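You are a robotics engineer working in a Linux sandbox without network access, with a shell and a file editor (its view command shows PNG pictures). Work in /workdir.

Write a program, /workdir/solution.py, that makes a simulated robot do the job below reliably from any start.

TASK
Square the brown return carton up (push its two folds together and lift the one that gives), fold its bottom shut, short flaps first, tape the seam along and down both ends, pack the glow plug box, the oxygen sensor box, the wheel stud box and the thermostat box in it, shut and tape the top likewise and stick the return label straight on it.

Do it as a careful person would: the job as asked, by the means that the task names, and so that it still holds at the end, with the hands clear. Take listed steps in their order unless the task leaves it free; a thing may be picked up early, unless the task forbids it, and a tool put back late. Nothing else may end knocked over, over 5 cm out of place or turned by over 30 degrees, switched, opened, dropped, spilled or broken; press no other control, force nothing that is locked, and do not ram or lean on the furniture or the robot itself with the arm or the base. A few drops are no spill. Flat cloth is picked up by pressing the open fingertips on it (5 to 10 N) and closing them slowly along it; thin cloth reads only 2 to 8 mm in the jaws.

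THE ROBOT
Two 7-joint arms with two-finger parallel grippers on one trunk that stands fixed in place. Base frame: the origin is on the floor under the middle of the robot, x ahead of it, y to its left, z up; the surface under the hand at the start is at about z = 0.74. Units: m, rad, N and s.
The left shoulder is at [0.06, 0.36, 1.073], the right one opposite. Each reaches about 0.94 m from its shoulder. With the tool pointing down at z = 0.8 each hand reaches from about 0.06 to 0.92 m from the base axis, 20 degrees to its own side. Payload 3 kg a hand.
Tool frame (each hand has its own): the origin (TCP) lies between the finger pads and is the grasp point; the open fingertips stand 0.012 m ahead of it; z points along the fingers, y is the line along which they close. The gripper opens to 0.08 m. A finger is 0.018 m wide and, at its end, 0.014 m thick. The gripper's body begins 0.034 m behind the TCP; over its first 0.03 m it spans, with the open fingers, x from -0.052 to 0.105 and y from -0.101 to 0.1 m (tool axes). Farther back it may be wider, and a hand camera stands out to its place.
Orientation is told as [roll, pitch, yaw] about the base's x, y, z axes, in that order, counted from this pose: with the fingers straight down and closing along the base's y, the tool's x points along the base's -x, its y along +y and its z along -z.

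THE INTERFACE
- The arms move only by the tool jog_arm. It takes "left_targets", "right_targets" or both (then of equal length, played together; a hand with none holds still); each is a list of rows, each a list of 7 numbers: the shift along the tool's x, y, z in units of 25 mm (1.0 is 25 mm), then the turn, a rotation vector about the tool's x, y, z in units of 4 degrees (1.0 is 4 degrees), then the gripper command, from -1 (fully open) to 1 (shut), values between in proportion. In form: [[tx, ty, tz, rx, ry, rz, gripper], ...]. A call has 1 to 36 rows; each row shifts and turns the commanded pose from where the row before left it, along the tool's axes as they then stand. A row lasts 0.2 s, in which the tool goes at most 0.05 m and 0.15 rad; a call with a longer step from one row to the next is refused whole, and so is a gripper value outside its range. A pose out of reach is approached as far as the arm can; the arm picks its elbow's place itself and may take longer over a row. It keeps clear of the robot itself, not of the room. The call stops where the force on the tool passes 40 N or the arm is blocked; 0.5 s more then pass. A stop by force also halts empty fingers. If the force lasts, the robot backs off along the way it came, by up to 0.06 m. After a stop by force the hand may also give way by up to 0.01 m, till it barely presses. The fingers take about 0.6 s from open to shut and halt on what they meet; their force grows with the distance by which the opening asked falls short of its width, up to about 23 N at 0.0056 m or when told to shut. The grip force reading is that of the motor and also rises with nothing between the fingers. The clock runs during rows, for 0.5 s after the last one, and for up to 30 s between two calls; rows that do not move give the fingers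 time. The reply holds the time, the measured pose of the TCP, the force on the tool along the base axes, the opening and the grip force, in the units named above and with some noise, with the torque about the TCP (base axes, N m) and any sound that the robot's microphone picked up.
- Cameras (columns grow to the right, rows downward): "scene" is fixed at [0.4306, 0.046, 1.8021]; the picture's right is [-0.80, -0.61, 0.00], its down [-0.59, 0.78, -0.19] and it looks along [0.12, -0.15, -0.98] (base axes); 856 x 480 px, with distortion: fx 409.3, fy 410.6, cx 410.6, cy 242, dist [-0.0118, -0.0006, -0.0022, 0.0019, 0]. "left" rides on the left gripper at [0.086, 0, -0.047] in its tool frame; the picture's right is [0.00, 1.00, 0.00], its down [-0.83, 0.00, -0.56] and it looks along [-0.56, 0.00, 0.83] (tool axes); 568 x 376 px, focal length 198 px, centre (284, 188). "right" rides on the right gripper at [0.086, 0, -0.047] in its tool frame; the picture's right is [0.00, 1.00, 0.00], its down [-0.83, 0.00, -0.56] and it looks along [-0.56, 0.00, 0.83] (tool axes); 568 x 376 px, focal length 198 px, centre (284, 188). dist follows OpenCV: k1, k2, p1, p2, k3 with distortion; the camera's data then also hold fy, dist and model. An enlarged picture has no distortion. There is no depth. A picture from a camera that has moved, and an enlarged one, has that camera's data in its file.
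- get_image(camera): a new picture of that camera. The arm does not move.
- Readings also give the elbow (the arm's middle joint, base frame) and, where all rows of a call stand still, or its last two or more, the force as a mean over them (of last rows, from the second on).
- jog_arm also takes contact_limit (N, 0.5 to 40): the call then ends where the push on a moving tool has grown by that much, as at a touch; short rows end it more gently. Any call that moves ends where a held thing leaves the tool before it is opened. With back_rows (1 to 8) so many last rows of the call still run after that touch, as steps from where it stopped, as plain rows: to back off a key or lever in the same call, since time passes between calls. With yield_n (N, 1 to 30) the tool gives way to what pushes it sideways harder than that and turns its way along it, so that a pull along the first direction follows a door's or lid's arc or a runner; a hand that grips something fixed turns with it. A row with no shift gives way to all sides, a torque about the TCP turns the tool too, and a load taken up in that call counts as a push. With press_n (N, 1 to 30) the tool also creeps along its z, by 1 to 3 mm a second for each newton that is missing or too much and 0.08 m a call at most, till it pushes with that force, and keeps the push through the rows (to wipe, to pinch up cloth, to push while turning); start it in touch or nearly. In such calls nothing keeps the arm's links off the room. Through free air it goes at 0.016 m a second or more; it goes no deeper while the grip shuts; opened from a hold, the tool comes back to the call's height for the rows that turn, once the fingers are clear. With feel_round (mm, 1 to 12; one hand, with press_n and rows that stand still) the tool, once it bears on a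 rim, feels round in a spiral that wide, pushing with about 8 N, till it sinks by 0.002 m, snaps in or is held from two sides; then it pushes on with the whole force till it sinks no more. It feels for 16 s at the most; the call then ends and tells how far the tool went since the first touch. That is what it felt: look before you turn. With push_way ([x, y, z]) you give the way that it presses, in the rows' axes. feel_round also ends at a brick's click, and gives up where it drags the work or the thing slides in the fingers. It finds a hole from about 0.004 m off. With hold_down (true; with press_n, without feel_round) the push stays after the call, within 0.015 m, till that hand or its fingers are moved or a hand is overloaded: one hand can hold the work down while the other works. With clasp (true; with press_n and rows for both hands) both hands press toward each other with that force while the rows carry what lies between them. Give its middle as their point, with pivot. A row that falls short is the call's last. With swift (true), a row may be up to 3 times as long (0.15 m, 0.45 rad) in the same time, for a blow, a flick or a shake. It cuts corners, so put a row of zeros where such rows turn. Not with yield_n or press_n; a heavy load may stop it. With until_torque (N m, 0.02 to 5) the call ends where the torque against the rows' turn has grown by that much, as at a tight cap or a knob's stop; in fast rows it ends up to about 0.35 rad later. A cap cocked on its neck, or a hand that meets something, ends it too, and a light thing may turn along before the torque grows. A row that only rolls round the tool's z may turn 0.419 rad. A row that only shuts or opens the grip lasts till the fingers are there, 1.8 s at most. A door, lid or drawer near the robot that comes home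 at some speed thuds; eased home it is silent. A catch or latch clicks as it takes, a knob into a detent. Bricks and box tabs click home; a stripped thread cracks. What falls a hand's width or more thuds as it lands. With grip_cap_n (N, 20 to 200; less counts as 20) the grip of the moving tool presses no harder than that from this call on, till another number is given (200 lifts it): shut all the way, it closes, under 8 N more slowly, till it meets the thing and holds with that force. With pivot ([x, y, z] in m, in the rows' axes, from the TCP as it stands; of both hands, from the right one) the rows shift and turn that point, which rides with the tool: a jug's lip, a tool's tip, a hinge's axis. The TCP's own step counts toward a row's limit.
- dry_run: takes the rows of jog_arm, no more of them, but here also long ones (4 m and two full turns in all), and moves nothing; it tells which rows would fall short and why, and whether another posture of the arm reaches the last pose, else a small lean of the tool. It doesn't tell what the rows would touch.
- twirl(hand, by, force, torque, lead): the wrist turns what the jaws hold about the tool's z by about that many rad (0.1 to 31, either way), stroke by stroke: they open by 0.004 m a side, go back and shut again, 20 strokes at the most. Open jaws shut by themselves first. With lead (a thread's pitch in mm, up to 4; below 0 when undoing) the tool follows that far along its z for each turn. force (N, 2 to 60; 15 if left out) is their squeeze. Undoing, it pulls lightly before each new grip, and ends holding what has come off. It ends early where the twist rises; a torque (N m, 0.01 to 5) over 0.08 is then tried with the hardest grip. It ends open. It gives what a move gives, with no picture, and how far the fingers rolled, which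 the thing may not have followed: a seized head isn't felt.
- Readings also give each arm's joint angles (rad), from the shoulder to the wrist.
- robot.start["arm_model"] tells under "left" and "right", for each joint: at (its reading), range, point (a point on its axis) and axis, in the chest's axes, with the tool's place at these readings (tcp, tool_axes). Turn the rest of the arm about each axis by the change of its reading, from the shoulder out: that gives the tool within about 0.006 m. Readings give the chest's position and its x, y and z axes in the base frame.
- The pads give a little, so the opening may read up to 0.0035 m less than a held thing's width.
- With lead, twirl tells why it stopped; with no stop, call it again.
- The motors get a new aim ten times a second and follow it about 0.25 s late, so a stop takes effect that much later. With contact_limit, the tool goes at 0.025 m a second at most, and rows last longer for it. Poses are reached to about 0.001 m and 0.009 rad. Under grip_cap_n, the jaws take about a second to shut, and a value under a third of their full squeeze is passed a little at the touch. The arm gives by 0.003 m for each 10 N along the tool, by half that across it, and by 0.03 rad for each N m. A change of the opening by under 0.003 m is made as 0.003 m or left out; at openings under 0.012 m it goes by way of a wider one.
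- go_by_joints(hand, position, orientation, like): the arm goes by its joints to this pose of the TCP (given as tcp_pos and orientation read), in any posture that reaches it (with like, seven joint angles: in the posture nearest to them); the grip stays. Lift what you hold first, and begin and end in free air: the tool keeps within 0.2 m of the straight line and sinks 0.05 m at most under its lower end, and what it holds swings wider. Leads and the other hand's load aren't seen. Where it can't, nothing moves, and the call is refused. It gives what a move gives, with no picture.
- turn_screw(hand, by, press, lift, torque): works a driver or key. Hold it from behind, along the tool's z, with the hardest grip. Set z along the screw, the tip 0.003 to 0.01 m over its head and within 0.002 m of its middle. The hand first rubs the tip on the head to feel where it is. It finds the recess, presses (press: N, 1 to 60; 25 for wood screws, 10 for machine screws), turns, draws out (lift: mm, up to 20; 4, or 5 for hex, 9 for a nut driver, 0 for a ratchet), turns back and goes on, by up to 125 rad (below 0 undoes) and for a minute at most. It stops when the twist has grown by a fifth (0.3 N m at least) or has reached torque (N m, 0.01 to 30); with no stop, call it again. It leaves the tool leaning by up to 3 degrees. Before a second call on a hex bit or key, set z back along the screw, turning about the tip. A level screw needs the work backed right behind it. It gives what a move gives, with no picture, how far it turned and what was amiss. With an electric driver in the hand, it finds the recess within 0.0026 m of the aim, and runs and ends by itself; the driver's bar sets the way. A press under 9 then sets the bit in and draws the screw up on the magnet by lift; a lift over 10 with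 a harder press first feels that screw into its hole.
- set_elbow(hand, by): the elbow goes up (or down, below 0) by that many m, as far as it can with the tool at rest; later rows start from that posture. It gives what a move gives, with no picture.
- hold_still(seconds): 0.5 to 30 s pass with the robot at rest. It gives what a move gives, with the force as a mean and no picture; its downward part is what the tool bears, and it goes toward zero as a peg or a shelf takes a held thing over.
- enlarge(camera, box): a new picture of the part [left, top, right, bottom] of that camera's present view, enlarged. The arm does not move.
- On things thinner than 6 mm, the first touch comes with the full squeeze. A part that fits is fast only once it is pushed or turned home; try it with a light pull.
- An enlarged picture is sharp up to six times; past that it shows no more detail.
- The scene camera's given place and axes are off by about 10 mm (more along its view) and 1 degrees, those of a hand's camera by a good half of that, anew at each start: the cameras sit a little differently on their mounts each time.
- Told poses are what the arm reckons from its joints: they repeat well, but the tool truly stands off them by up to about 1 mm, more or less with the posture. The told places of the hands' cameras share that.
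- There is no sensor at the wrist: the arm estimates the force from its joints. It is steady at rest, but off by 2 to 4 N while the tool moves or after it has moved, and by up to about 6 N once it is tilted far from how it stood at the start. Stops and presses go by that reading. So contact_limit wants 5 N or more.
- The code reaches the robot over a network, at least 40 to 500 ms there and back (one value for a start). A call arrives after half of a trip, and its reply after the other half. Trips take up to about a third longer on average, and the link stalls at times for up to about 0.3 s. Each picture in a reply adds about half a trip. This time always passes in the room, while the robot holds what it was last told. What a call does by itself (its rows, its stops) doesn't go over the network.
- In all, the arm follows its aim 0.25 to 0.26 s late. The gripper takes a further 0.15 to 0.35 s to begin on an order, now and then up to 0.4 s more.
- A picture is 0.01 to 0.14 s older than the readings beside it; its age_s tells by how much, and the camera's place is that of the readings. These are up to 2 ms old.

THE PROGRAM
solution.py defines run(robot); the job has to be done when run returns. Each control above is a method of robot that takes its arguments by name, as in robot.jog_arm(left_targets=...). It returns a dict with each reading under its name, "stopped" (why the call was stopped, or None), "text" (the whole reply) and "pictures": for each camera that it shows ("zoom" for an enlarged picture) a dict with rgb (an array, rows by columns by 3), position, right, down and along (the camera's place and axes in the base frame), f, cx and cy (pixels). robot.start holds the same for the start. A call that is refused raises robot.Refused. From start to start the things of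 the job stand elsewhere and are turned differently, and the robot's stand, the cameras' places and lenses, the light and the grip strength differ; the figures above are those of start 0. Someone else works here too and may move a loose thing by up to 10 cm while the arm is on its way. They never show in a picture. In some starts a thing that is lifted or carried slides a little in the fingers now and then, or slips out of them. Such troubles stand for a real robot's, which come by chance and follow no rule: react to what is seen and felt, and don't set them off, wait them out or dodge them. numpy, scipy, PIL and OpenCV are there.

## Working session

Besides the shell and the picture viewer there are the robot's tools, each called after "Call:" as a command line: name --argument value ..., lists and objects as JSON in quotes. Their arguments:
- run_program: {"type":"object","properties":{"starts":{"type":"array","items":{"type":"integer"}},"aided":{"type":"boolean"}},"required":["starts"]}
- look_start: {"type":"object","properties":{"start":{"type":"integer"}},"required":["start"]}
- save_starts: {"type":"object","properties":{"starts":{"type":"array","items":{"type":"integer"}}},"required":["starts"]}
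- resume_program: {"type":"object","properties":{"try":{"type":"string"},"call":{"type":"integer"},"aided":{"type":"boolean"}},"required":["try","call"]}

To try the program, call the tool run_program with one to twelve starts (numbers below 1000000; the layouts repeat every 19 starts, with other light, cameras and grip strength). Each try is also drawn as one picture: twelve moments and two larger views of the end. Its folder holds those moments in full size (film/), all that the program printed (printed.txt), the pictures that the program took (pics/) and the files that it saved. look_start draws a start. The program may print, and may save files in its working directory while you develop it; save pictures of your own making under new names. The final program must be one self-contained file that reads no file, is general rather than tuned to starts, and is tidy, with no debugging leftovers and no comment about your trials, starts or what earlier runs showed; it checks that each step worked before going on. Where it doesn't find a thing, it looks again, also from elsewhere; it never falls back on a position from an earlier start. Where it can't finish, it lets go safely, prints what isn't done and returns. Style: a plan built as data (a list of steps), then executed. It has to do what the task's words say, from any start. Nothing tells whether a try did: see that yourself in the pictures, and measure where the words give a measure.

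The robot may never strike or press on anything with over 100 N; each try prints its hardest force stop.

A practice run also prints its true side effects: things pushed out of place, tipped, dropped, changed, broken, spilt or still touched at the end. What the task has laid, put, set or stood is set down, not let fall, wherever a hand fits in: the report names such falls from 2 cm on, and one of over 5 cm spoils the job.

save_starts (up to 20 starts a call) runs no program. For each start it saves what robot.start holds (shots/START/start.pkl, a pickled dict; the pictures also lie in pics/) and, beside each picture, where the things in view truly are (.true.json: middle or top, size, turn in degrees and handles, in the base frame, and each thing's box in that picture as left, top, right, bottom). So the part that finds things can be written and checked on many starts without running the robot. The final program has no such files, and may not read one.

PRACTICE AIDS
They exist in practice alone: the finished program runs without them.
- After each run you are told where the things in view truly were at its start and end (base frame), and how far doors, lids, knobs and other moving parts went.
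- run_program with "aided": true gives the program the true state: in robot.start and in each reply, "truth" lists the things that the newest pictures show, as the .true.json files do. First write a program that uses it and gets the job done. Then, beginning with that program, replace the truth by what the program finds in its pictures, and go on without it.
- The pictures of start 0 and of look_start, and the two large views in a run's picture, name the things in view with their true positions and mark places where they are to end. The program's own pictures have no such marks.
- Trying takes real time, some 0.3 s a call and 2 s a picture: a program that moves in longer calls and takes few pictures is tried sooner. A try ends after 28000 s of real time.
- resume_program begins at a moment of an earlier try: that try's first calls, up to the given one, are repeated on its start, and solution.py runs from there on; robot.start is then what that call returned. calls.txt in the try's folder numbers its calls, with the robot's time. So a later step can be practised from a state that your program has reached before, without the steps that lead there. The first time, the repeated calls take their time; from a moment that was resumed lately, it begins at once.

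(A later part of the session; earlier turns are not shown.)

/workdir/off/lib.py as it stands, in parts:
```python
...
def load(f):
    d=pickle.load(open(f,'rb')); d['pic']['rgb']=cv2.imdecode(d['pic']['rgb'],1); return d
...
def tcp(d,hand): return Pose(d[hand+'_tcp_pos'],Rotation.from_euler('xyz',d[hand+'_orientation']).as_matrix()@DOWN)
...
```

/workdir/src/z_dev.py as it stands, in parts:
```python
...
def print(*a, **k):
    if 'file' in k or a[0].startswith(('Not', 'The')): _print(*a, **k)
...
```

```bash
cd /workdir; dev/LL 45 141; dev/LL 25 157
```

```text
##### 095_start141
#403   top wide open: [-10.   1.] 2 skew 2 err [ 0. -2.] 0.5 | btf=-53 ftf=-42 ltf=-45 lw=89 rtf=-45 fits ['*0.979']
== 12 pack the oxygen sensor box @ 406 t=711.4
#413 t=722 grip | l e=[1,-2,0] F=[1,0,3] g=49.0/18
#419 t=736 in -1 | l e=[1,-2,-1] F=[1,1,-1] g=49.0/18
#425   see oxygen sensor box packed (array([ -3., -74.,  30.]), -1, 0)
#428   top wide open: [-10.   0.] 2 skew 1 err [-0. -2.] 0.6 | btf=-53 ftf=-42 ltf=-45 lw=89 rtf=-45 fits ['*0.981']
== 13 pack the wheel stud box @ 431 t=755.9
#438 t=766 grip | l e=[1,-1,0] F=[1,-1,2] g=49.3/18
#444 t=780 in -0 | l e=[1,-2,0] F=[1,-2,0] g=49.3/18
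#449   see wheel stud box packed (array([-19.,   2.,  24.]), 0, 0)
#452   top wide open: [-10.   1.] 2 skew 1 err [ 0. -1.] 0.6 | btf=-53 ftf=-42 ltf=-45 lw=89 rtf=-45 fits ['*0.982']
== 14 pack the thermostat box @ 455 t=798.7
#462 t=810 grip | l e=[3,-2,1] F=[2,2,3] g=55.1/18
#468 t=824 in -1 | l e=[2,-2,-1] F=[0,1,1] g=55.1/18
#473   see thermostat box packed (array([49.,  1., 29.]), 1, 0)
#476   top wide open: [-9.  1.] 2 skew 1 err [ 1. -1.] 0.6 | btf=-53 ftf=-42 ltf=-45 lw=89 rtf=-45 fits ['*0.979']
== 15 fold the short top flaps @ 478 t=841.2
#482 t=852 short | l e=[3,-5,2] F=[1,-3,4] g=79.9 | r e=[-2,4,1] F=[2,5,5] g=79.9
#488   top half shut: [-10.   1.] 1 skew 1 err [-0. -1.] 0.3 | btf=-53 ftf=-42 ltf=55 lw=89 rtf=56 fits ['0.847', '*0.980']
== 16 fold the long top flaps @ 490 t=866.6
#495   S  bbf=90 btf=-83 carton=[87,0,52]/-82/90 fbf=90 lbf=90 ltf=90 rbf=90 rtf=89
#497 t=884 far80 | l e=[5,-3,3] F=[4,1,7] g=0.0 | r e=[-1,0,4] F=[0,-2,9] g=79.9
#498   !jog_arm left hand out of reach, approached as far as the arm can: row 4 (row 4: the arm would meet the other arm; short by 0.009 m and 0.0 rad)
TROUBLE a move was cut short: left hand out of reach, approached as far as the arm can: row 4 (row 4: the arm would meet the other arm; short by 0.009 m and 0.0 rad)
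#500   S trouble498 bbf=90 btf=-53 carton=[87,-2,52]/-83/90 fbf=90 ftf=70 glow=[8,68,21]/-172/0 ltf=89 oxygen=[-4,-75,30]/-172/0 rbf=90 rtf=88 thermostat=[49,0,29]/-170/0 wheel=[-20,0,24]/-82/0
#502   !jog_arm left hand out of reach, approached as far as the arm can: row 1 (row 1: the arm would meet the other arm; short by 0.017 m and 0.0 rad)
#503   !dry_run left hand would fall short: row 1, 2, 3, 4 (row 1: the arm would meet the other arm; short by 0.215 m and 0.0 rad; another posture of the arm reaches the last pose)
   by joints left
#504   !jog_arm left hand out of reach, approached as far as the arm can: row 1 (row 1: the arm would meet the other arm; short by 0.044 m and 0.0 rad)
#519   top half shut: [-57.  -1.] 1 skew 1 err [-47.  -8.] 0.7 | btf=-53 ftf=36 ltf=88 lw=89 rtf=84 fits ['*0.972', '0.683']
#525   !jog_arm stopped in row 7 (left hand): F passed its limit at 45 N 
TROUBLE a move was cut short: stopped in row 7 (left hand): the force on the tool passed its limit at 45 N (the readings are from after the stop); the commanded pose is now the measured one
#527   S trouble525 bbf=90 btf=-64 carton=[133,1,52]/-83/90 ftf=36 glow=[55,70,21]/-172/0 ltf=88 lw=89 oxygen=[43,-74,30]/-172/0 rbf=90 rtf=84 thermostat=[95,2,29]/-170/0 wheel=[27,1,24]/-82/0
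#542   top half shut: [-60.  -1.] 0 skew 2 err [-48.  -8.] 0.4 | btf=-54 ftf=35 ltf=88 lw=89 rtf=84 fits ['*0.971', '0.751']
#548   !jog_arm stopped in row 7 (left hand): F passed its limit at 52 N 
TROUBLE a move was cut short: stopped in row 7 (left hand): the force on the tool passed its limit at 52 N (the readings are from after the stop); the commanded pose is now the measured one
#550   S trouble548 bbf=90 btf=-66 carton=[135,1,52]/-83/90 ftf=35 glow=[56,69,21]/-172/0 lbf=90 ltf=88 lw=89 oxygen=[46,-75,30]/-172/0 rbf=90 rtf=84 thermostat=[97,1,29]/-170/0 wheel=[29,1,24]/-82/0
#565   top half shut: [-63.  -3.] 0 skew 3 err [-51.  -9.] 0.1 | btf=-54 ftf=35 ltf=88 lw=89 rtf=84 fits ['*0.969', '0.754']
#571   !jog_arm stopped in row 7 (left hand): F passed its limit at 46 N 
TROUBLE a move was cut short: stopped in row 7 (left hand): the force on the tool passed its limit at 46 N (the readings are from after the stop); the commanded pose is now the measured one
ef script(job): steps(job)
RuntimeError: TIRED

#573   S fail bbf=90 btf=-72 carton=[140,3,52]/-82/90 ftf=35 glow=[60,69,21]/-172/0 ltf=88 lw=89 oxygen=[52,-75,30]/-172/0 rbf=90 rtf=84 thermostat=[101,3,28]/-170/0 wheel=[34,1,23]/-81/0
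END 573 t=1008
##### 095_start157
#468   !dry_run left hand would fall short: row 1, 2, 3, 4 (row 1: the arm would meet the other arm; short by 0.215 m and 0.0 rad; another posture of the arm reaches the last pose)
   by joints left
#469   !jog_arm left hand out of reach, approached as far as the arm can: row 1 (row 1: the arm would meet the other arm; short by 0.044 m and 0.0 rad)
#470   MOVED carton [25 26  0] -28
#470   MOVED glow plug box [65 75  0] -30
#484   top half shut: [-13.  80.] -25 skew 0 err [-45.  12.] 0.3 | btf=-53 ftf=32 ltf=87 lw=89 rtf=84 fits ['*0.964', '0.713']
#490   MOVED carton [ -2 -39   0] 14
#496   top half shut: [-24.  10.] -11 skew 1 err [-43.   1.] 0.3 | btf=-50 ftf=31 ltf=87 lw=89 rtf=84 fits ['*0.971']
#502   !jog_arm stopped in row 8 (left hand): F passed its limit at 48 N 
TROUBLE a move was cut short: stopped in row 8 (left hand): the force on the tool passed its limit at 48 N (the readings are from after the stop); the commanded pose is now the measured one
#504   S trouble502 bbf=90 btf=-57 carton=[127,0,52]/-94/90 ftf=31 glow=[50,84,21]/-3/0 ltf=87 lw=89 oxygen=[30,-67,30]/-11/0 rbf=90 rtf=84 thermostat=[92,7,29]/87/0 wheel=[20,9,24]/87/0
#521   top half shut: [-35.  10.] -10 skew 1 err [-51.   2.] 0.8 | btf=-54 ftf=31 ltf=86 lw=89 rtf=84 fits ['*0.971', '0.758']
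#533   top half shut: [-33.   8.] -10 skew 1 err [-48.   1.] 0.3 | btf=-54 ftf=31 ltf=86 lw=89 rtf=84 fits ['*0.970']
#539   !jog_arm stopped in row 7 (left hand): F passed its limit at 55 N 
TROUBLE a move was cut short: stopped in row 7 (left hand): the force on the tool passed its limit at 55 N (the readings are from after the stop); the commanded pose is now the measured one
#541   S trouble539 bbf=90 btf=-64 carton=[133,0,52]/-94/90 ftf=30 glow=[57,85,21]/-3/0 lbf=90 ltf=86 oxygen=[36,-66,30]/-11/0 rbf=90 rtf=84 thermostat=[98,7,29]/87/0 wheel=[27,11,24]/88/0
#558   top half shut: [-38.  10.] -10 skew 1 err [-51.   2.] 0.9 | btf=-54 ftf=30 ltf=86 lw=89 rtf=84 fits ['*0.969', '0.765']
#570   top half shut: [-34.   8.] -10 skew 1 err [-48.   1.] -0.0 | btf=-54 ftf=30 ltf=86 lw=89 rtf=84 fits ['*0.970']
#576   !jog_arm stopped in row 7 (left hand): F passed its limit at 46 N 
TROUBLE a move was cut short: stopped in row 7 (left hand): the force on the tool passed its limit at 46 N (the readings are from after the stop); the commanded pose is now the measured one
ef script(job): steps(job)
RuntimeError: TIRED

#578   S fail bbf=90 btf=-63 carton=[134,0,52]/-94/90 ftf=30 glow=[58,85,21]/-3/0 lbf=90 ltf=86 oxygen=[37,-66,30]/-11/0 rbf=90 rtf=84 thermostat=[99,8,28]/87/0 wheel=[27,10,23]/87/0
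END 578 t=1141
```

```bash
cd /workdir; dev/LL 200 140; ls runs/095_start140 | head -30; df -h . | tail -1; nproc
```

```text
##### 095_start140
== 0 check the cameras @ 1 t=1.1
left 228 right 219 == 1 find the things @ 21 t=17.4
== 2 choose where to work @ 46 t=38.9
station [ 0.555 -0.225] goal [-0.01  0.06] 1 lying [0.01 0.  ] 6
== 3 square the carton up @ 46 t=38.9
#56 t=59 grip | l e=[0,0,0] F=[0,-2,2] g=54.6/19
#60 t=67 set down | l e=[0,1,0] F=[-2,0,3] g=54.6/18
#75 t=94 grip | l e=[0,1,1] F=[-1,0,1] g=41.1/18
#79 t=103 set down | l e=[0,0,1] F=[1,-1,2] g=41.1/17
#93 t=123 press [0.012 0.009] | l e=[1,0,6] F=[-4,3,13] g=0.0 | r e=[0,0,5] F=[-3,-2,11] g=0.0
[ 7  1 -7 -1][ 6 -1 -6  0][ 3  0 -4 -2][ 3 -1 -2 -2][ 4  2 -4 -1][ 6  6 -8 -1][10 10 -8  0][ 5  5 -5  0][ 3  3 -6  1]#120 t=172 hook0.005 | l e=[2,1,1] F=[0,0,2] g=0.0 | r e=[0,-2,5] F=[-2,-1,11] g=0.0
#122 t=178 over | r e=[0,0,0] F=[0,1,4] g=0.0
#128   tube: [-17. -49.] -6 skew 1 err [46. -3.] -0.9 | lw=89 fits ['*0.975']
== 4 stand it bottom up @ 131 t=197.7
#136 t=210 pinch | l e=[3,1,0] F=[-3,-1,2] g=3.3/38
#139 t=220 down | l e=[2,1,1] F=[0,0,2] g=3.3/38
#148   bottom open: [-1.  5.] -0 skew -5 err [-0. -3.] 0.1 | lw=87 fits ['0.763', '*0.984']
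== 5 fold the short bottom flaps @ 151 t=242.1
#155 t=252 short | l e=[0,-2,2] F=[2,-6,4] g=80.1 | r e=[0,1,2] F=[-1,6,9] g=80.1
#161   bottom half shut: [-1.  6.] -1 skew -2 err [-2. -2.] -0.3 | lbf=86 lw=89 rbf=92 fits ['0.923', '*0.987']
== 6 fold the long bottom flaps @ 164 t=275.5
#168 t=286 long | l e=[1,-1,6] F=[1,-1,10] g=80.1 | r e=[0,-2,4] F=[-2,-1,8] g=80.1
#174   bottom folded: [-1.  7.] 0 skew -2 err [ 1. -1.] -0.5 | bbf=50 fbf=48 lbf=88 lw=89 rbf=92 fits ['*0.975', '0.868']
== 7 tape the bottom @ 177 t=307.9
#188 t=325 grip | r e=[-1,0,0] F=[2,0,0] g=21.9/38
#200 t=341 hold | l e=[1,-1,10] F=[-2,-1,21] g=78.9
  wall d=2.5 F=7.0 True
  seam z=-0.3 F=9.8 True  seam z=-0.1 F=7.8 True  seam z=-0.4 F=12.1 True
  seam z=1.8 F=9.7 True  seam z=2.0 F=12.6 True  seam z=3.0 F=7.6 True
#245 t=421 hold | l e=[0,-1,6] F=[0,2,12] g=79.8
  wall d=5.0 F=6.2 True
#258   !jog_arm heard: snap
  heard  snap [1 1 1 1 1 1 1 1 1 1]
#262 t=460 set down | r e=[1,-2,1] F=[2,0,-2] g=21.9/38
#271   bottom taped: [-1.  4.] 0 skew -2 err [ 2. -2.] -0.6 | bbf=90 fbf=90 lbf=90 lw=89 rbf=92 fits ['0.971', '*0.977', '0.974', '*0.987']
== 8 lay the carton on its side @ 277 t=484.3
#283 t=496 clasp | l e=[-1,4,0] F=[-7,10,6] g=29.7/0 | r e=[1,-6,0] F=[4,-14,0] g=29.7/1
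#285 t=504 down | l e=[0,4,0] F=[-3,9,2] g=30.0/1 | r e=[0,-6,0] F=[2,-12,0] g=29.4/0
#292   on its side: [15. -0.] 0 skew 0 err [-44.  -6.] -0.4 | bbf=90 fbf=90 lbf=90 lw=89 rbf=90 fits ['0.926', '*0.974']
== 9 stand it on its bottom @ 295 t=519.3
#300 t=530 pinch | l e=[-1,-1,0] F=[-2,0,3] g=3.3/38
#302 t=538 down | l e=[0,-1,3] F=[1,1,6] g=3.3/38
#311   top open: [-5. -2.] 2 skew 2 err [-0. -3.] -0.1 | lw=89 fits ['*0.980', '0.968', '*0.986', '0.981']
== 10 open the top wide @ 317 t=564.1
#321 t=574 splay | l e=[0,-1,1] F=[-1,-2,5] g=36.3/1 | r e=[0,0,1] F=[4,0,3] g=35.7/0
#328 t=588 splay | l e=[0,0,3] F=[1,-1,7] g=36.3/2 | r e=[0,0,1] F=[-2,0,4] g=36.3/2
#334   top wide open: [-2. -4.] 1 skew 2 err [ 1. -2.] -0.5 | btf=-53 ftf=-42 ltf=-46 lw=89 rtf=-45 fits ['0.652', '*0.985']
== 11 pack the glow plug box @ 337 t=605.0
#344 t=617 grip | l e=[0,0,0] F=[0,0,3] g=41.1/18
#350 t=631 in -0 | l e=[-1,0,0] F=[0,1,0] g=41.1/19
#356   see glow plug box packed (array([ 6., 78., 21.]), 0, 0)
#359   top wide open: [-3. -4.] 1 skew 1 err [ 1. -2.] -0.3 | btf=-53 ftf=-42 ltf=-46 lw=89 rtf=-45 fits ['*0.986']
== 12 pack the oxygen sensor box @ 362 t=651.4
#369 t=662 grip | l e=[-1,0,-1] F=[0,-2,3] g=48.9/18
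#375 t=675 in -2 | l e=[-1,0,-2] F=[-2,-1,1] g=48.9/18
#381   see oxygen sensor box packed (array([-10., -68.,  30.]), -1, 0)
#384   top wide open: [-2. -4.] 1 skew 1 err [ 1. -2.] -0.4 | btf=-53 ftf=-42 ltf=-46 lw=89 rtf=-45 fits ['*0.986']
== 13 pack the wheel stud box @ 387 t=694.0
#394 t=704 grip | l e=[0,2,-1] F=[1,-1,1] g=59.4/18
#400 t=718 in -2 | l e=[-1,2,-2] F=[-1,0,1] g=59.4/18
#405   see wheel stud box packed (array([-26.,   5.,  24.]), -1, 0)
#408   top wide open: [-3. -5.] 1 skew 2 err [ 1. -2.] -0.4 | btf=-53 ftf=-42 ltf=-46 lw=89 rtf=-45 fits ['*0.985']
== 14 pack the thermostat box @ 411 t=735.9
#418 t=748 grip | l e=[-1,2,-2] F=[0,0,1] g=54.9/18
#424 t=761 in -3 | l e=[0,2,-3] F=[0,-1,2] g=54.9/18
#429   see thermostat box packed (array([45.,  4., 29.]), -1, 0)
#432   top wide open: [-2. -5.] 1 skew 2 err [ 2. -2.] -0.5 | btf=-53 ftf=-42 ltf=-46 lw=89 rtf=-45 fits ['*0.986']
== 15 fold the short top flaps @ 434 t=778.7
#438 t=790 short | l e=[0,-1,1] F=[0,-5,8] g=80.1 | r e=[-1,6,0] F=[2,5,4] g=80.1
#444   top half shut: [-0. -5.] 1 skew 2 err [ 4. -2.] -0.7 | btf=-53 ftf=-42 ltf=57 lw=89 rtf=57 fits ['*0.985', '0.856']
== 16 fold the long top flaps @ 446 t=804.2
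#451   S  bbf=90 btf=-83 carton=[84,3,52]/-82/90 fbf=90 lbf=90 ltf=91 lw=89 rbf=90 rtf=90
#453 t=822 far80 | l e=[2,1,2] F=[1,-1,10] g=0.0 | r e=[0,3,2] F=[0,0,10] g=80.1
#459 t=840 near | l e=[2,1,5] F=[-5,2,16] g=80.1 | r e=[0,2,8] F=[-1,1,21] g=80.1
#465   top folded: [-1. -5.] 1 skew 2 err [ 1. -2.] -0.4 | btf=50 ftf=53 ltf=88 lw=89 rtf=88 fits ['0.737', '*0.974']
== 17 tape the top @ 467 t=859.9
#478 t=877 grip | r e=[0,0,0] F=[3,-1,1] g=21.9/38
#490 t=893 hold | l e=[3,1,7] F=[-4,2,20] g=79.2
  wall d=5.0 F=5.6 True
  seam z=0.3 F=11.4 True  seam z=1.0 F=7.2 True  seam z=0.5 F=10.1 True
  seam z=1.7 F=9.8 True  seam z=1.9 F=12.2 True  seam z=2.8 F=10.1 True
#530   !dry_run left hand would fall short: row 3 (row 3: the arm would meet the other arm; short by 0.02 m and 0.0 rad; another posture of the arm reaches the last pose)
#539 t=979 hold | l e=[2,1,4] F=[-1,0,12] g=79.8
  wall d=0.0 F=5.9 True
#550   !jog_arm heard: snap
  heard  snap [1 1 1 1 1 1 1 1 1 1]
#554 t=1014 set down | r e=[1,-1,1] F=[1,0,-2] g=21.9/38
#563   top taped: [-1. -5.] 2 skew 2 err [ 1. -2.] -0.2 | btf=90 ftf=90 ltf=90 lw=89 rtf=90 fits ['*0.970', '0.973', '*0.972', '0.948']
== 18 stick the label on @ 568 t=1038.9
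#577 t=1054 label | l e=[2,2,6] F=[0,1,16] g=0.3
#595 t=1085 dab 8.7 | l e=[2,1,-2] F=[-2,0,3] g=0.3 | r e=[0,1,3] F=[-1,1,9] g=0.0
#604 t=1102 dab 9.0 | l e=[-1,0,1] F=[-1,0,2] g=79.5 | r e=[0,1,3] F=[-2,0,8] g=0.0
#609 t=1108 dab 8.5 | l e=[-1,0,1] F=[-1,0,2] g=79.5 | r e=[0,0,3] F=[-2,0,8] g=0.0
#615 t=1115 dab 9.0 | l e=[-1,0,1] F=[-1,-1,2] g=79.5 | r e=[0,1,3] F=[-2,1,9] g=0.0
#620 t=1120 dab 8.4 | l e=[-1,0,1] F=[0,-1,1] g=79.5 | r e=[0,1,3] F=[-2,1,9] g=0.0
#625 t=1127 dab 7.7 | l e=[-1,0,1] F=[0,-2,1] g=79.5 | r e=[0,1,2] F=[-1,0,6] g=0.0
#630 t=1133 dab 8.6 | l e=[-1,0,1] F=[0,-1,1] g=79.5 | r e=[0,1,3] F=[-1,1,8] g=0.0
label (array([-1.,  3.,  0.]), np.float64(-0.1609743012130025))
#637   top taped: [-0. -6.] 1 skew 2 err [ 2. -3.] -0.5 | btf=90 ftf=90 ltf=90 lw=89 rtf=90 fits ['*0.969']
END 639 t=1145
calls.txt
film
film.png
job1.pkl
job131.pkl
job151.pkl
job164.pkl
job177.pkl
job21.pkl
job277.pkl
job295.pkl
job317.pkl
job337.pkl
job362.pkl
job387.pkl
job411.pkl
job434.pkl
job446.pkl
job46.pkl
job467.pkl
job568.pkl
log.txt
p0004.pkl
p0005.pkl
p0008.pkl
p0009.pkl
p0012.pkl
p0013.pkl
p0016.pkl
p0017.pkl
/dev/vda        252G  6.9G   75G   9% /
2
```

```bash
cd /workdir; grep -H "far80" runs/09[25]_*/log.txt runs/08[48]_*/log.txt | sed 's/|.*@@/@@/'; grep -H "^station" runs/095_*/log.txt; cat off/lib.py
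```

```text
runs/092_start77/log.txt:#525 t=974 far80 @@ [-1.8, -1.1, 2.4, 1.3, 0.8, 1.0, 0.5] [0.2, 0.9, -0.2, 1.3, 0.5, 1.4, -1.7]
runs/092_start82/log.txt:#488 t=771 far80 @@ [1.5, 1.0, -0.5, 1.5, 0.5, 0.8, 0.8] [2.0, -1.3, -1.8, 1.9, -0.8, 1.5, -0.9]
runs/095_start140/log.txt:#453 t=822 far80 @@ [0.9, 0.9, 0.1, 1.3, -0.1, 0.9, 1.1] [0.3, 0.8, -0.3, 1.5, 0.5, 1.5, -1.8]
runs/095_start141/log.txt:#497 t=884 far80 @@ [0.5, 1.0, 0.4, 1.4, -0.4, 0.9, 1.2] [0.4, 0.9, -0.3, 1.2, 0.7, 1.4, -1.7]
runs/095_start154/log.txt:#433 t=752 far80 @@ [0.4, 1.1, 0.8, 1.2, -0.9, 1.1, 1.4] [0.4, 0.9, -0.5, 1.4, 0.7, 1.6, -1.9]
runs/095_start156/log.txt:#427 t=810 far80 @@ [0.6, 0.9, 0.4, 1.4, -0.5, 0.9, 1.3] [0.4, 0.9, -0.4, 1.4, 0.6, 1.6, -1.8]
runs/095_start157/log.txt:#462 t=917 far80 @@ [0.6, 0.9, 0.4, 1.4, -0.4, 0.9, 1.3] [0.5, 0.9, -0.5, 1.4, 0.7, 1.6, -1.8]
runs/084_start59/log.txt:#380 t=674 far80 @@ [-1.6, -1.2, 2.2, 1.3, 1.0, 1.1, 0.6] [0.0, 0.8, 0.1, 1.4, 0.3, 1.4, -1.6]
runs/088_start61/log.txt:#511 t=932 far80 @@ [0.4, 1.0, 0.6, 1.3, -0.7, 1.0, 1.3] [0.4, 0.9, -0.5, 1.4, 0.7, 1.5, -1.8]
runs/095_start140/log.txt:station [ 0.555 -0.225] goal [-0.01  0.06] 1 lying [0.01 0.  ] 6
runs/095_start141/log.txt:station [ 0.645 -0.15 ] goal [0.01 0.04] 2 lying [ 0.03 -0.  ] 7
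runs/095_start142/log.txt:station [ 0.565 -0.2  ] goal [0.01 0.1 ] -3 lying [ 0.03 -0.  ] 7
runs/095_start144/log.txt:station [ 0.535 -0.238] goal [-0.03  0.1 ] -12 lying [-0.02  0.04] 3
runs/095_start145/log.txt:station [ 0.575 -0.188] goal [-0.01  0.04] 7 lying [ 0.03 -0.  ] 7
runs/095_start146/log.txt:station [ 0.625 -0.162] goal [0.01 0.08] 7 lying [ 0.03 -0.  ] 7
runs/095_start151/log.txt:station [ 0.625 -0.162] goal [-0.01  0.1 ] 7 lying [ 0.03 -0.  ] 7
runs/095_start154/log.txt:station [ 0.575 -0.212] goal [-0.03  0.1 ] -13 lying [ 0.03 -0.  ] 7
runs/095_start155/log.txt:station [ 0.555 -0.2  ] goal [-0.03 -0.02] -4 lying [-0.03  0.02] 16
runs/095_start156/log.txt:station [ 0.575 -0.2  ] goal [-0.01 -0.02] 2 lying [-0.01 -0.  ] 7
runs/095_start157/log.txt:station [ 0.575 -0.2  ] goal [-0.01  0.06] 12 lying [ 0.03 -0.  ] 7
runs/095_start158/log.txt:station [ 0.485 -0.238] goal [-0.07  0.08] -4 lying [-0.02 -0.  ] 1
import sys, glob, numpy as np
src=''.join(open(f).read()+'\n' for f in ['/workdir/src/a_core.py']+sorted(glob.glob('/workdir/src/b_*.py'))+sorted(glob.glob('/workdir/src/c_*.py')))
keep=log=say=check=check_carton=mark=snap=lambda *a,**k: None
exec(compile(src,'src','exec'))
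sys.path.insert(0,'/workdir/dev')
import aik
np.set_printoptions(precision=2,suppress=True,linewidth=200)
def options(hand,pose,n=36):
    Q,m=aik.solve(hand,pose.p,pose.R,n); k=(Q[:,1]>=0)&(Q[:,9]>0.95); return np.c_[Q[k][:,:10],m[k]]
def best(hand,poses):
    return aik.best_path(hand,[(p.p,p.R) for p in poses])
MIR=np.diag([1.,-1,1])
def asright(hand,pose): return (pose.p,pose.R) if hand=='right' else (MIR@pose.p,MIR@pose.R@MIR)
def options(hand,pose,n=36):
    Q,m=aik.solve('right',*asright(hand,pose),n); k=(Q[:,1]>=0)&(Q[:,9]>0.95); return np.c_[Q[k][:,:10],m[k]]
def best(hand,poses): return aik.best_path('right',[asright(hand,p) for p in poses])
def top(hand,pose):
    o=options(hand,pose,120)
    if not len(o): return None
    return o[np.argmax(np.minimum(o[:,-1],0.5)*0.3+o[:,9])]
import pickle
_M=pickle.load(open('/workdir/shots/0/start.pkl','rb'))['arm_model']
def fk(hand,q,pts=False):
    m=_M[hand]; R=np.eye(3); t=np.zeros(3); P=[]
    for a,p,at,qq in zip(m['axis'],m['point'],m['at'],q):
        a=R@a; p=R@p+t; P.append(p+[0,0,1.073]); Q=turn(a/np.linalg.norm(a)*(qq-at)); R=Q@R; t=Q@(t-p)+p
    po=Pose(R@m['tcp']+t+[0,0,1.073],R@Rotation.from_matrix(np.array(m['tool_axes']).T).as_matrix())
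    return (po,np.array(P)) if pts else po
def load(f):
    d=pickle.load(open(f,'rb')); d['pic']['rgb']=cv2.imdecode(d['pic']['rgb'],1); return d
def pics(run): return [load(f) for f in sorted(glob.glob(f'/workdir/runs/{run}*/p0*.pkl'))]
def mont(ims,cols,w,h=None,name='a'):
    h=h or w; out=[]
    for im in ims:
        if im.ndim==2: im=np.dstack([im]*3)
        s=min(w/im.shape[1],h/im.shape[0]); r=cv2.resize(im,(int(im.shape[1]*s),int(im.shape[0]*s)),interpolation=cv2.INTER_AREA); t=np.zeros((h,w,3),'u1'); t[:r.shape[0],:r.shape[1]]=r; out.append(t)
    while len(out)%cols: out.append(out[0]*0)
    cv2.imwrite(f'/workdir/view/{name}.png',np.vstack([np.hstack(out[i:i+cols]) for i in range(0,len(out),cols)])[:,:,::-1])
def tcp(d,hand): return Pose(d[hand+'_tcp_pos'],Rotation.from_euler('xyz',d[hand+'_orientation']).as_matrix()@DOWN)
def views(run):
    C=pickle.load(open(glob.glob(f'/workdir/runs/{run}*/cal.pkl')[0],'rb')); P=pics(run)
    for d in P: d['view']=View(d['pic'],C[d['kw']['camera']])
    return P
class J: pass
def jobat(run,n):
    fs=sorted((int(f.split('job')[-1][:-4]),f) for f in glob.glob(f'/workdir/runs/{run}/job*.pkl')); f=[f for k,f in fs if k<=n][-1]
    j=Job.__new__(Job)
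    for k,v in pickle.load(open(f,'rb')).items(): setattr(j,k,eval(v))
    return j
def viewat(run,n):
    d=load(f'/workdir/runs/{run}/p{n:04d}.pkl'); j=jobat(run,n); return View(d['pic'],*j.cameras[d['kw']['camera']]),j,d
def outline(view,parts,col=(0,255,0),im=None):
    im=view.rgb.copy() if im is None else im
    for p in parts: cv2.polylines(im,[cv2.convexHull(np.int32(view.pixels(p)*16))],True,col,1,cv2.LINE_AA,4)
    return im
```

```bash
cd /workdir; dev/LL | grep -E "^#####|TROUBLE|END|SLID|MOVED|REFUSED|!|^label|Error" | cut -c1-130 | head -120
```

```text
##### 095_start140
#258   !jog_arm heard: snap
#530   !dry_run left hand would fall short: row 3 (row 3: the arm would meet the other arm; short by 0.02 m and 0.0 rad; another p
#550   !jog_arm heard: snap
label (array([-1.,  3.,  0.]), np.float64(-0.1609743012130025))
END 639 t=1145
##### 095_start141
#58   MOVED glow plug box [ -7 -62   0] 0
#59   !jog_arm stopped in row 3 (left hand): F passed its limit at 40 N 
TROUBLE a move was cut short: stopped in row 3 (left hand): the force on the tool passed its limit at 40 N (the readings are from 
#304   !jog_arm heard: snap
#392   SLID glow plug box [-2.  2.  5.] tilt 0
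#498   !jog_arm left hand out of reach, approached as far as the arm can: row 4 (row 4: the arm would meet the other arm; short by
TROUBLE a move was cut short: left hand out of reach, approached as far as the arm can: row 4 (row 4: the arm would meet the other
#502   !jog_arm left hand out of reach, approached as far as the arm can: row 1 (row 1: the arm would meet the other arm; short by
#503   !dry_run left hand would fall short: row 1, 2, 3, 4 (row 1: the arm would meet the other arm; short by 0.215 m and 0.0 rad;
#504   !jog_arm left hand out of reach, approached as far as the arm can: row 1 (row 1: the arm would meet the other arm; short by
#525   !jog_arm stopped in row 7 (left hand): F passed its limit at 45 N 
TROUBLE a move was cut short: stopped in row 7 (left hand): the force on the tool passed its limit at 45 N (the readings are from 
#548   !jog_arm stopped in row 7 (left hand): F passed its limit at 52 N 
TROUBLE a move was cut short: stopped in row 7 (left hand): the force on the tool passed its limit at 52 N (the readings are from 
#571   !jog_arm stopped in row 7 (left hand): F passed its limit at 46 N 
TROUBLE a move was cut short: stopped in row 7 (left hand): the force on the tool passed its limit at 46 N (the readings are from 
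RuntimeError: TIRED
END 573 t=1008
##### 095_start142
#180   !jog_arm stopped in row 7 (right hand): the held thing left the tool
TROUBLE a move was cut short: stopped in row 7 (right hand): the held thing left the tool; the commanded pose is now the measured 
#184   MOVED carton [-3 19  0] 0
#206   MOVED carton [  8 -16   0] -1
#250   !go_by_joints heard: thud | stopped (right hand): the held thing left the tool
TROUBLE a swing was cut short: stopped (right hand): the held thing left the tool; the commanded pose is now the measured one
#254   MOVED carton [-3 20 -3] 0
#256   MOVED red tape gun [  77 -167 -287] 199
#274   MOVED carton [  3 -14   0] -1
#315   !go_by_joints heard: thud | stopped (right hand): the held thing left the tool
TROUBLE a swing was cut short: stopped (right hand): the held thing left the tool; the commanded pose is now the measured one
#319   MOVED carton [-3 19 -1] -1
#321   MOVED red tape gun [ -92 -118 -291] 217
#341   MOVED carton [  4 -14   0] 1
TROUBLE the tape gun is nowhere to be seen
TROUBLE the tape gun is nowhere to be seen
TROUBLE the tape gun is nowhere to be seen
END 472 t=722
##### 095_start144
#65   !jog_arm stopped in row 4 (left hand): the held thing left the tool
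TROUBLE a move was cut short: stopped in row 4 (left hand): the held thing left the tool; the commanded pose is now the measured o
#95   !jog_arm stopped in row 6 (left hand): F changed by as much as was asked
#279   !jog_arm heard: snap
#343   MOVED carton [  3 -17   0] -1
#350   MOVED carton [18  2  0] -1
#394   !jog_arm heard: thud | stopped in row 16 (left hand): the held thing left the tool
TROUBLE a move was cut short: stopped in row 16 (left hand): the held thing left the tool; the commanded pose is now the measured 
TROUBLE the carton does not have the shape that it should
TROUBLE the carton does not have the shape that it should
TROUBLE the carton does not have the shape that it should
TROUBLE the carton does not have the shape that it should
RuntimeError: TIRED
END 486 t=777
##### 095_start145
#154   MOVED carton [  2 -12   0] 0
#257   !jog_arm heard: snap
TROUBLE the fingers did not get a proper hold
#369   !jog_arm heard: thud
TROUBLE the carton does not have the shape that it should
TROUBLE the carton does not have the shape that it should
TROUBLE the carton does not have the shape that it should
TROUBLE the carton does not have the shape that it should
RuntimeError: TIRED
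END 457 t=800
##### 095_start146
#242   !jog_arm heard: snap
#303   MOVED carton [  3 -12   0] 0
#310   MOVED carton [14  3  0] -1
#323   MOVED glow plug box [70  4  0] -1
#324   !jog_arm stopped in row 3 (left hand): F changed by as much as was asked
TROUBLE a move was cut short: stopped in row 3 (left hand): the force on the tool changed by as much as was asked; the commanded p
TROUBLE the carton does not have the shape that it should
TROUBLE the carton does not have the shape that it should
TROUBLE the carton does not have the shape that it should
TROUBLE the carton does not have the shape that it should
RuntimeError: TIRED
END 418 t=704
##### 095_start151
#159   MOVED carton [  3 -11   0] -1
#213   !jog_arm heard: thud | stopped in row 4 (right hand): the held thing left the tool
TROUBLE a move was cut short: stopped in row 4 (right hand): the held thing left the tool; the commanded pose is now the measured 
#217   MOVED carton [-3 20  0] 0
#217   MOVED red tape gun [  16  -52 -291] 14
TROUBLE the tape gun is nowhere to be seen
TROUBLE the tape gun is nowhere to be seen
TROUBLE the tape gun is nowhere to be seen
TROUBLE the tape gun is nowhere to be seen
RuntimeError: TIRED
END 392 t=548
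##### 095_start154
#236   !jog_arm heard: snap
#434   !jog_arm left hand out of reach, approached as far as the arm can: row 4 (row 4: the arm would meet the other arm; short by
TROUBLE a move was cut short: left hand out of reach, approached as far as the arm can: row 4 (row 4: the arm would meet the other
#438   !jog_arm left hand out of reach, approached as far as the arm can: row 1 (row 1: the arm would meet the other arm; short by
#439   !dry_run left hand would fall short: row 1, 2, 3, 4, 5 (row 1: the arm would meet the other arm; short by 0.218 m and 0.0 r
#440   !jog_arm left hand out of reach, approached as far as the arm can: row 1 (row 1: the arm would meet the other arm; short by
#473   !jog_arm stopped in row 7 (left hand): F passed its limit at 47 N 
TROUBLE a move was cut short: stopped in row 7 (left hand): the force on the tool passed its limit at 47 N (the readings are from 
#510   !jog_arm stopped in row 7 (left hand): F passed its limit at 48 N 
TROUBLE a move was cut short: stopped in row 7 (left hand): the force on the tool passed its limit at 48 N (the readings are from 
#547   !jog_arm stopped in row 7 (left hand): F passed its limit at 47 N 
TROUBLE a move was cut short: stopped in row 7 (left hand): the force on the tool passed its limit at 47 N (the readings are from 
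RuntimeError: TIRED
END 549 t=944
##### 095_start155
#274   !jog_arm heard: snap
#439   !jog_arm stopped in row 4 (left hand): the held thing left the tool
TROUBLE a move was cut short: stopped in row 4 (left hand): the held thing left the tool; the commanded pose is now the measured o
TROUBLE the carton does not have the shape that it should
TROUBLE the carton does not have the shape that it should
TROUBLE the carton does not have the shape that it should
TROUBLE the carton does not have the shape that it should
RuntimeError: TIRED
END 533 t=982
```

```bash
cd /workdir; dev/LL 200 142 | sed -n '/== 7/,$p' | cut -c1-170 | grep -v TROUBLE; dev/LL 200 151 | sed -n '/== 7/,$p' | cut -c1-170 | grep -v TROUBLE; grep -c "left the tool$" runs/0[6-9]*/log.txt 2>/dev/null | grep -v ":0"
```

```text
== 7 tape the bottom @ 155 t=260.4
#166 t=277 grip | r e=[0,0,0] F=[0,-1,2] g=22.1/25
#178 t=293 hold | l e=[2,1,11] F=[-3,0,21] g=78.3
#180   !jog_arm stopped in row 7 (right hand): the held thing left the tool
#182   S trouble180 bbf=85 carton=[-89,4,136]/-80/90 fbf=86 lbf=90 lw=88 rbf=90 red=[-53,-387,29]/14/0
#184   MOVED carton [-3 19  0] 0
#199   bottom folded: [ 2. 24.] 3 skew -5 err [ 2. -1.] -0.3 | bbf=53 fbf=52 lbf=89 lw=88 rbf=89 fits ['*0.981', '0.957']
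#206   MOVED carton [  8 -16   0] -1
#212   bottom folded: [7. 3.] 3 skew -4 err [ 2. -2.] 0.5 | bbf=52 fbf=52 lbf=89 lw=88 rbf=89 fits ['*0.979']
#231 t=368 grip | r e=[0,0,0] F=[1,0,1] g=22.1/25
#244 t=385 hold | l e=[2,0,10] F=[-2,1,19] g=78.5
#250   !go_by_joints heard: thud | stopped (right hand): the held thing left the tool
#252   S trouble250 bbf=86 btf=3 carton=[-87,1,140]/-81/90 fbf=87 lbf=90 lw=88 rbf=90
#254   MOVED carton [-3 20 -3] 0
#256   MOVED red tape gun [  77 -167 -287] 199
#267   bottom folded: [ 8. 22.] 3 skew -5 err [ 2. -3.] 0.5 | bbf=53 fbf=53 lbf=89 lw=88 rbf=89 fits ['*0.980', '0.956']
#274   MOVED carton [  3 -14   0] -1
#280   bottom folded: [9. 0.] 1 skew -4 err [ 2. -2.] 0.1 | bbf=53 fbf=53 lbf=89 lw=88 rbf=89 fits ['*0.980']
#288   see tape gun hover NONE
#299 t=477 grip | r e=[0,0,0] F=[-1,0,3] g=22.1/25
#309 t=492 hold | l e=[2,5,5] F=[-3,0,20] g=78.5
#315   !go_by_joints heard: thud | stopped (right hand): the held thing left the tool
#317   S trouble315 bbf=85 carton=[-88,2,138]/-82/90 fbf=86 lbf=90 lw=88 rbf=90
#319   MOVED carton [-3 19 -1] -1
#321   MOVED red tape gun [ -92 -118 -291] 217
#334   bottom folded: [ 8. 18.] -0 skew -4 err [ 2. -2.] -0.1 | bbf=53 fbf=53 lbf=89 lw=88 rbf=89 fits ['*0.978', '0.955']
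#341   MOVED carton [  4 -14   0] 1
#347   bottom folded: [11.  0.] 2 skew -4 err [ 2. -2.] 0.6 | bbf=52 fbf=53 lbf=89 lw=88 rbf=89 fits ['*0.977']
#355   see tape gun hover NONE
#378   S trouble376 bbf=52 carton=[-89,2,136]/-82/90 fbf=53 lbf=89 lw=88 rbf=89
#389   bottom folded: [11.  0.] 1 skew -4 err [ 2. -2.] 0.2 | bbf=52 fbf=53 lbf=89 lw=88 rbf=89 fits ['*0.977', '0.954']
#399   see tape gun hover NONE
#421   S trouble419 bbf=52 carton=[-89,2,136]/-82/90 fbf=53 lbf=89 lw=88 rbf=89
#432   bottom folded: [11.  0.] 1 skew -4 err [ 2. -3.] 0.5 | bbf=52 fbf=53 lbf=89 lw=88 rbf=89 fits ['*0.980', '0.957']
#440   see tape gun hover NONE
#462   S trouble460 bbf=52 carton=[-88,3,136]/-82/90 fbf=53 lbf=89 lw=88 rbf=89
Traceback (most recent call last):
<run_path>.Trouble: GAVE UP

#472   S fail carton=[-88,3,136]/-82/90 fbf=53 rbf=89 red=[-169,-407,27]/70/176
END 472 t=722
== 7 tape the bottom @ 181 t=282.9
#192 t=298 grip | r e=[0,0,1] F=[-2,1,4] g=22.1/27
#205 t=313 hold | l e=[2,1,12] F=[-1,2,24] g=78.4
#213   !jog_arm heard: thud | stopped in row 4 (right hand): the held thing left the tool
#215   S trouble213 bbf=84 carton=[-89,-1,136]/-79/90 fbf=85 lbf=90 lw=89 rbf=91
#217   MOVED carton [-3 20  0] 0
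#217   MOVED red tape gun [  16  -52 -291] 14
#230   bottom folded: [ 5. 17.] 4 skew -2 err [1. 0.] -0.4 | bbf=53 fbf=53 lbf=89 lw=88 rbf=90 fits ['*0.980', '0.957']
#243   bottom folded: [9. 4.] 2 skew -4 err [ 2. -1.] -0.1 | bbf=51 fbf=53 lbf=89 lw=88 rbf=90 fits ['*0.982']
#251   see tape gun hover NONE
#271   S trouble269 bbf=51 carton=[-89,1,136]/-81/90 fbf=53 lbf=89 lw=88 rbf=90
#286   bottom folded: [10.  4.] 2 skew -3 err [ 2. -1.] -0.2 | bbf=51 fbf=53 lbf=89 lw=88 rbf=90 fits ['*0.980', '0.958']
#294   see tape gun hover NONE
#314   S trouble312 bbf=51 carton=[-89,1,136]/-81/90 fbf=53 lbf=89 lw=88 rbf=90
#325   bottom folded: [10.  5.] 2 skew -4 err [ 2. -1.] -0.2 | bbf=51 fbf=53 lbf=89 lw=88 rbf=90 fits ['*0.979', '0.958']
#333   see tape gun hover NONE
#353   S trouble351 bbf=51 carton=[-89,0,136]/-81/90 fbf=53 lbf=89 lw=88 rbf=90
#364   bottom folded: [10.  5.] 2 skew -4 err [ 2. -1.] -0.2 | bbf=51 fbf=53 lbf=89 lw=88 rbf=90 fits ['*0.978', '0.955']
#372   see tape gun hover NONE
ef script(job): steps(job)
RuntimeError: TIRED

#392   S fail bbf=51 carton=[-89,0,136]/-81/90 fbf=53 lbf=89 lw=88 rbf=90
END 392 t=548
runs/084_start58/log.txt:1
runs/084_start59/log.txt:1
runs/084_start66/log.txt:1
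runs/088_start61/log.txt:1
runs/088_start68/log.txt:2
runs/092_start75/log.txt:1
runs/095_start142/log.txt:3
runs/095_start144/log.txt:2
runs/095_start151/log.txt:1
runs/095_start155/log.txt:1
```

```bash
cd /workdir; for r in runs/08[48]_* runs/09[25]_* runs/07[4-9]_*; do [ -f $r/log.txt ] || continue; g=$(grep -m1 " pinch " $r/log.txt | sed 's/.*g=//; s/ @@.*//'); e=$(grep "^END" $r/log.txt); s=$(grep -E "^#.*left the tool" $r/log.txt | sed -E 's/^#([0-9]+) +!(j|g).*\((l|r).*/\1\2\3/' | tr '\n' ' '); sl=$(grep -c SLID $r/log.txt); echo "$(basename $r) $g $e slid=$sl slips: $s"; done | awk '{print}' | grep -v "slid=0 slips: $" 
```

```text
084_start58  END 124 t=168 slid=0 slips: 108jl 
084_start59 3.2/41 END 530 t=929 slid=0 slips: 466jr 
084_start66 3.4/38 END 283 t=381 slid=0 slips: 179jr 
088_start61 3.2/39 END 902 t=1672 slid=0 slips: 621jr 
088_start68 3.4/44 END 349 t=470 slid=0 slips: 167jr 170jr 
092_start75 3.2/39 END 490 t=766 slid=0 slips: 320jr 
095_start141 3.4/32 END 573 t=1008 slid=1 slips: 
095_start142 3.4/25 END 472 t=722 slid=0 slips: 180jr 250gr 315gr 
095_start144 3.4/42 END 486 t=777 slid=0 slips: 65jl 394jl 
095_start151 3.4/28 END 392 t=548 slid=0 slips: 213jr 
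095_start155 3.4/28 END 533 t=982 slid=0 slips: 439jl 
```

```bash
cd /workdir; cat > off/g1.py <<'E'
exec(open('/workdir/off/lib.py').read())
for run in sorted(glob.glob('/workdir/runs/095_*')+glob.glob('/workdir/runs/092_*')):
    for f in sorted(glob.glob(run+'/p0*.pkl')):
        d=pickle.load(open(f,'rb'))
        if d['tag'] in('held','grasp') and d['kw']['camera']=='right':
            t=d['all'].get('red tape gun'); p=tcp(d,'right')
            h=np.array(t['handles'][0]['at'] if isinstance(t['handles'][0],dict) and 'at' in t['handles'][0] else t['handles'][0]) if 0 else None
            if d['tag']=='held': print(run[-12:],f[-8:-4],d['tag'],(np.array(t['centre'])-p.p)@p.R*1000, round(d['right_gripper_force']), d['right_finger_gap'], [(np.array(v)-p.p)@p.R*1000 for v in (t['handles'].values() if isinstance(t['handles'],dict) else t['handles'])])
print(t)
E
python3 off/g1.py; sed -n '244,252p' runs/095_start142/calls.txt | cut -c1-200
```

```text
/092_start77 0250 held [-46.67  17.39  14.01] 33 0.0221 [array([ 40.81,  -0.73, -15.81])]
/092_start77 0739 held [-47.65  17.8   15.25] 34 0.0221 [array([ 39.98,   0.57, -15.43])]
/092_start82 0215 held [-49.8   17.78  14.69] 40 0.0221 [array([ 38.55,   0.33, -16.7 ])]
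/092_start82 0528 held [-50.22  18.13  15.12] 40 0.0221 [array([ 37.75,   0.09, -16.83])]
/092_start82 0639 held [-48.54  18.24  15.77] 40 0.0221 [array([ 39.45,   0.42, -16.26])]
/092_start82 0705 held [-47.99  17.53  15.67] 40 0.0221 [array([ 40.33,   0.24, -15.9 ])]
/092_start82 0773 held [-47.57  17.26  15.69] 40 0.0221 [array([ 40.06,   0.85, -16.28])]
/092_start82 0877 held [-46.37  17.34  14.48] 40 0.0221 [array([ 41.52,   0.38, -15.81])]
/092_start82 0947 held [-48.54  17.93  15.2 ] 40 0.0221 [array([ 39.43,   0.4 , -17.04])]
095_start140 0207 held [-48.16  17.14  16.4 ] 38 0.0219 [array([ 38.76,   0.4 , -16.2 ])]
095_start140 0497 held [-48.52  17.26  14.96] 38 0.0219 [array([ 39.64,  -0.19, -16.8 ])]
095_start141 0255 held [-47.34  15.65  16.99] 31 0.022 [array([ 40.57,  -2.  , -15.36])]
095_start144 0226 held [-46.71  17.56  16.69] 42 0.0221 [array([ 41.  ,   0.22, -16.23])]
095_start145 0207 held [-46.91  17.51  16.34] 45 0.022 [array([ 41.55,   0.83, -15.99])]
095_start146 0191 held [-46.1   20.26  16.36] 24 0.0219 [array([ 40.5 ,   2.86, -16.74])]
095_start151 0212 held [-48.29  17.59  15.7 ] 28 0.0221 [array([ 39.84,   0.22, -16.2 ])]
095_start154 0187 held [-50.47  17.47  15.33] 44 0.022 [array([ 38.02,   0.17, -15.77])]
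095_start155 0224 held [-48.56  16.95  15.68] 28 0.0221 [array([ 38.7 ,   0.14, -16.11])]
095_start156 0187 held [-47.67  17.52  14.87] 36 0.022 [array([ 40.34,  -0.56, -16.18])]
095_start156 0469 held [-47.41  17.46  14.94] 36 0.022 [array([ 41.11,  -0.31, -15.02])]
095_start157 0223 held [-47.83  16.92  16.78] 36 0.022 [array([ 40.36,  -0.53, -14.9 ])]
095_start158 0213 held [-47.61  16.54  16.15] 27 0.022 [array([ 39.98,   0.08, -15.9 ])]
{'name': 'red tape gun', 'centre': [0.63, -0.485, 1.059], 'size': [0.307, 0.125, 0.058], 'yaw': 99.0, 'tilt': 90, 'foot_top_z': [0.895, 1.223], 'handles': [[0.635, -0.517, 1.148]]}
244 385.3 s jog_arm
245 385.5 s dry_run
246 389.6 s jog_arm
247 390.8 s go_by_joints
248 392.8 s go_by_joints
249 395.3 s go_by_joints
250 398.1 s go_by_joints
251 398.3 s get_image
252 398.6 s enlarge
```

```bash
cd /workdir; for x in 084_start59 084_start66 088_start61 088_start68 092_start75 084_start58 095_start144 095_start155; do echo "## $x"; grep -B3 -E "^#.*left the tool" runs/$x/log.txt | sed 's/ @@.*//' | cut -c1-140; done
```

```text
## 084_start59
TROUBLE a move was cut short: left hand out of reach, approached as far as the arm can: row 4 (row 4: the arm would meet the other arm; shor
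#455   S trouble453 btf=90 carton=[87,-1,52]/-86/90 ftf=90 glow=[9,77,21]/4/0 lbf=90 ltf=90 lw=88 oxygen=[-9,-75,30]/4/0 red=[1,259,201]/-84
#464   !jog_arm heard: snap
#466   !jog_arm heard: thud, thud | stopped in row 33 (right hand): the held thing left the tool
## 084_start66
== 7 tape the bottom RESUME 144 t=213.8
#157 t=227 grip | r e=[0,-2,-1] F=[0,2,2] g=22.1/38
#178 t=260 hold | l e=[2,0,11] F=[-2,1,21] g=79.0
#179   !jog_arm heard: thud | stopped in row 7 (right hand): the held thing left the tool
## 088_start61
#598 t=1109 set down | r e=[3,0,0] F=[2,-1,-4] g=22.0/39
#609   top taped: [27. -0.] -2 fit 0.951 [0.944] skew 10 [85. 95. 74. 91.] err [ 4. -2.] 0.1 | btf=90 ftf=90 ltf=90 lw=88 rtf=90
#618 t=1144 grip | r e=[0,0,1] F=[0,3,3] g=22.0/39
#621   !jog_arm stopped in row 4 (right hand): the held thing left the tool
## 088_start68
== 7 tape the bottom RESUME 139 t=213.8
#146 t=223 grip | r e=[1,0,0] F=[1,0,2] g=22.0/44
#165 t=255 hold | l e=[2,1,12] F=[-2,1,20] g=79.0
#167   !jog_arm heard: thud | stopped in row 6 (right hand): the held thing left the tool
TROUBLE a move was cut short: stopped in row 6 (right hand): the held thing left the tool; the commanded pose is now the measured one
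#169   S trouble167 bbf=85 carton=[-84,4,136]/-82/90 fbf=85 lbf=90 lw=88 rbf=90 red=[-8,-232,100]/101/90
#170   !jog_arm stopped in row 1 (right hand): the held thing left the tool
## 092_start75
   REFUSED go_by_joints it found no way there; nothing moved
TROUBLE the right arm finds no way into its posture
#309   S trouble307 bbf=90 carton=[-88,2,136]/-81/90 fbf=90 lw=88 rbf=90 red=[2,-353,238]/36/79
#320   !jog_arm heard: thud | stopped in row 27 (right hand): the held thing left the tool
## 084_start58
TROUBLE a move was cut short: stopped in row 3 (left hand): the force on the tool changed by as much as was asked; the commanded pose now li
#87   S trouble85 carton=[700,-65,742]/-90/0 glow=[552,184,754]/175/0
#105 t=141 grip | l e=[2,0,2] F=[0,0,4] g=48.8/18
#108   !jog_arm stopped in row 14 (left hand): the held thing left the tool
## 095_start144
station [ 0.535 -0.238] goal [-0.03  0.1 ] -12 lying [-0.02  0.04] 3
== 3 square the carton up RESUME 54 t=42.8
#64 t=64 grip | l e=[1,1,1] F=[1,0,0] g=44.5/19
#65   !jog_arm stopped in row 4 (left hand): the held thing left the tool
--
#381   top wide open: [ 21. -16.] -1 skew 2 err [ 1. -3.] -0.4 | btf=-52 ftf=-37 ltf=-45 lw=88 rtf=-44 fits ['*0.972']
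== 12 pack the oxygen sensor box RESUME 384 t=644.5
#391 t=654 grip | l e=[0,-3,1] F=[1,0,0] g=48.9/20
#394   !jog_arm heard: thud | stopped in row 16 (left hand): the held thing left the tool
## 095_start155
#428   top wide open: [-11.   1.] 1 skew 1 err [ 1. -2.] 0.5 | btf=-55 ftf=-44 ltf=-46 lw=89 rtf=-46 fits ['*0.986']
== 14 pack the thermostat box RESUME 431 t=820.3
#438 t=832 grip | l e=[3,1,-1] F=[2,1,2] g=55.2/16
#439   !jog_arm stopped in row 4 (left hand): the held thing left the tool
```

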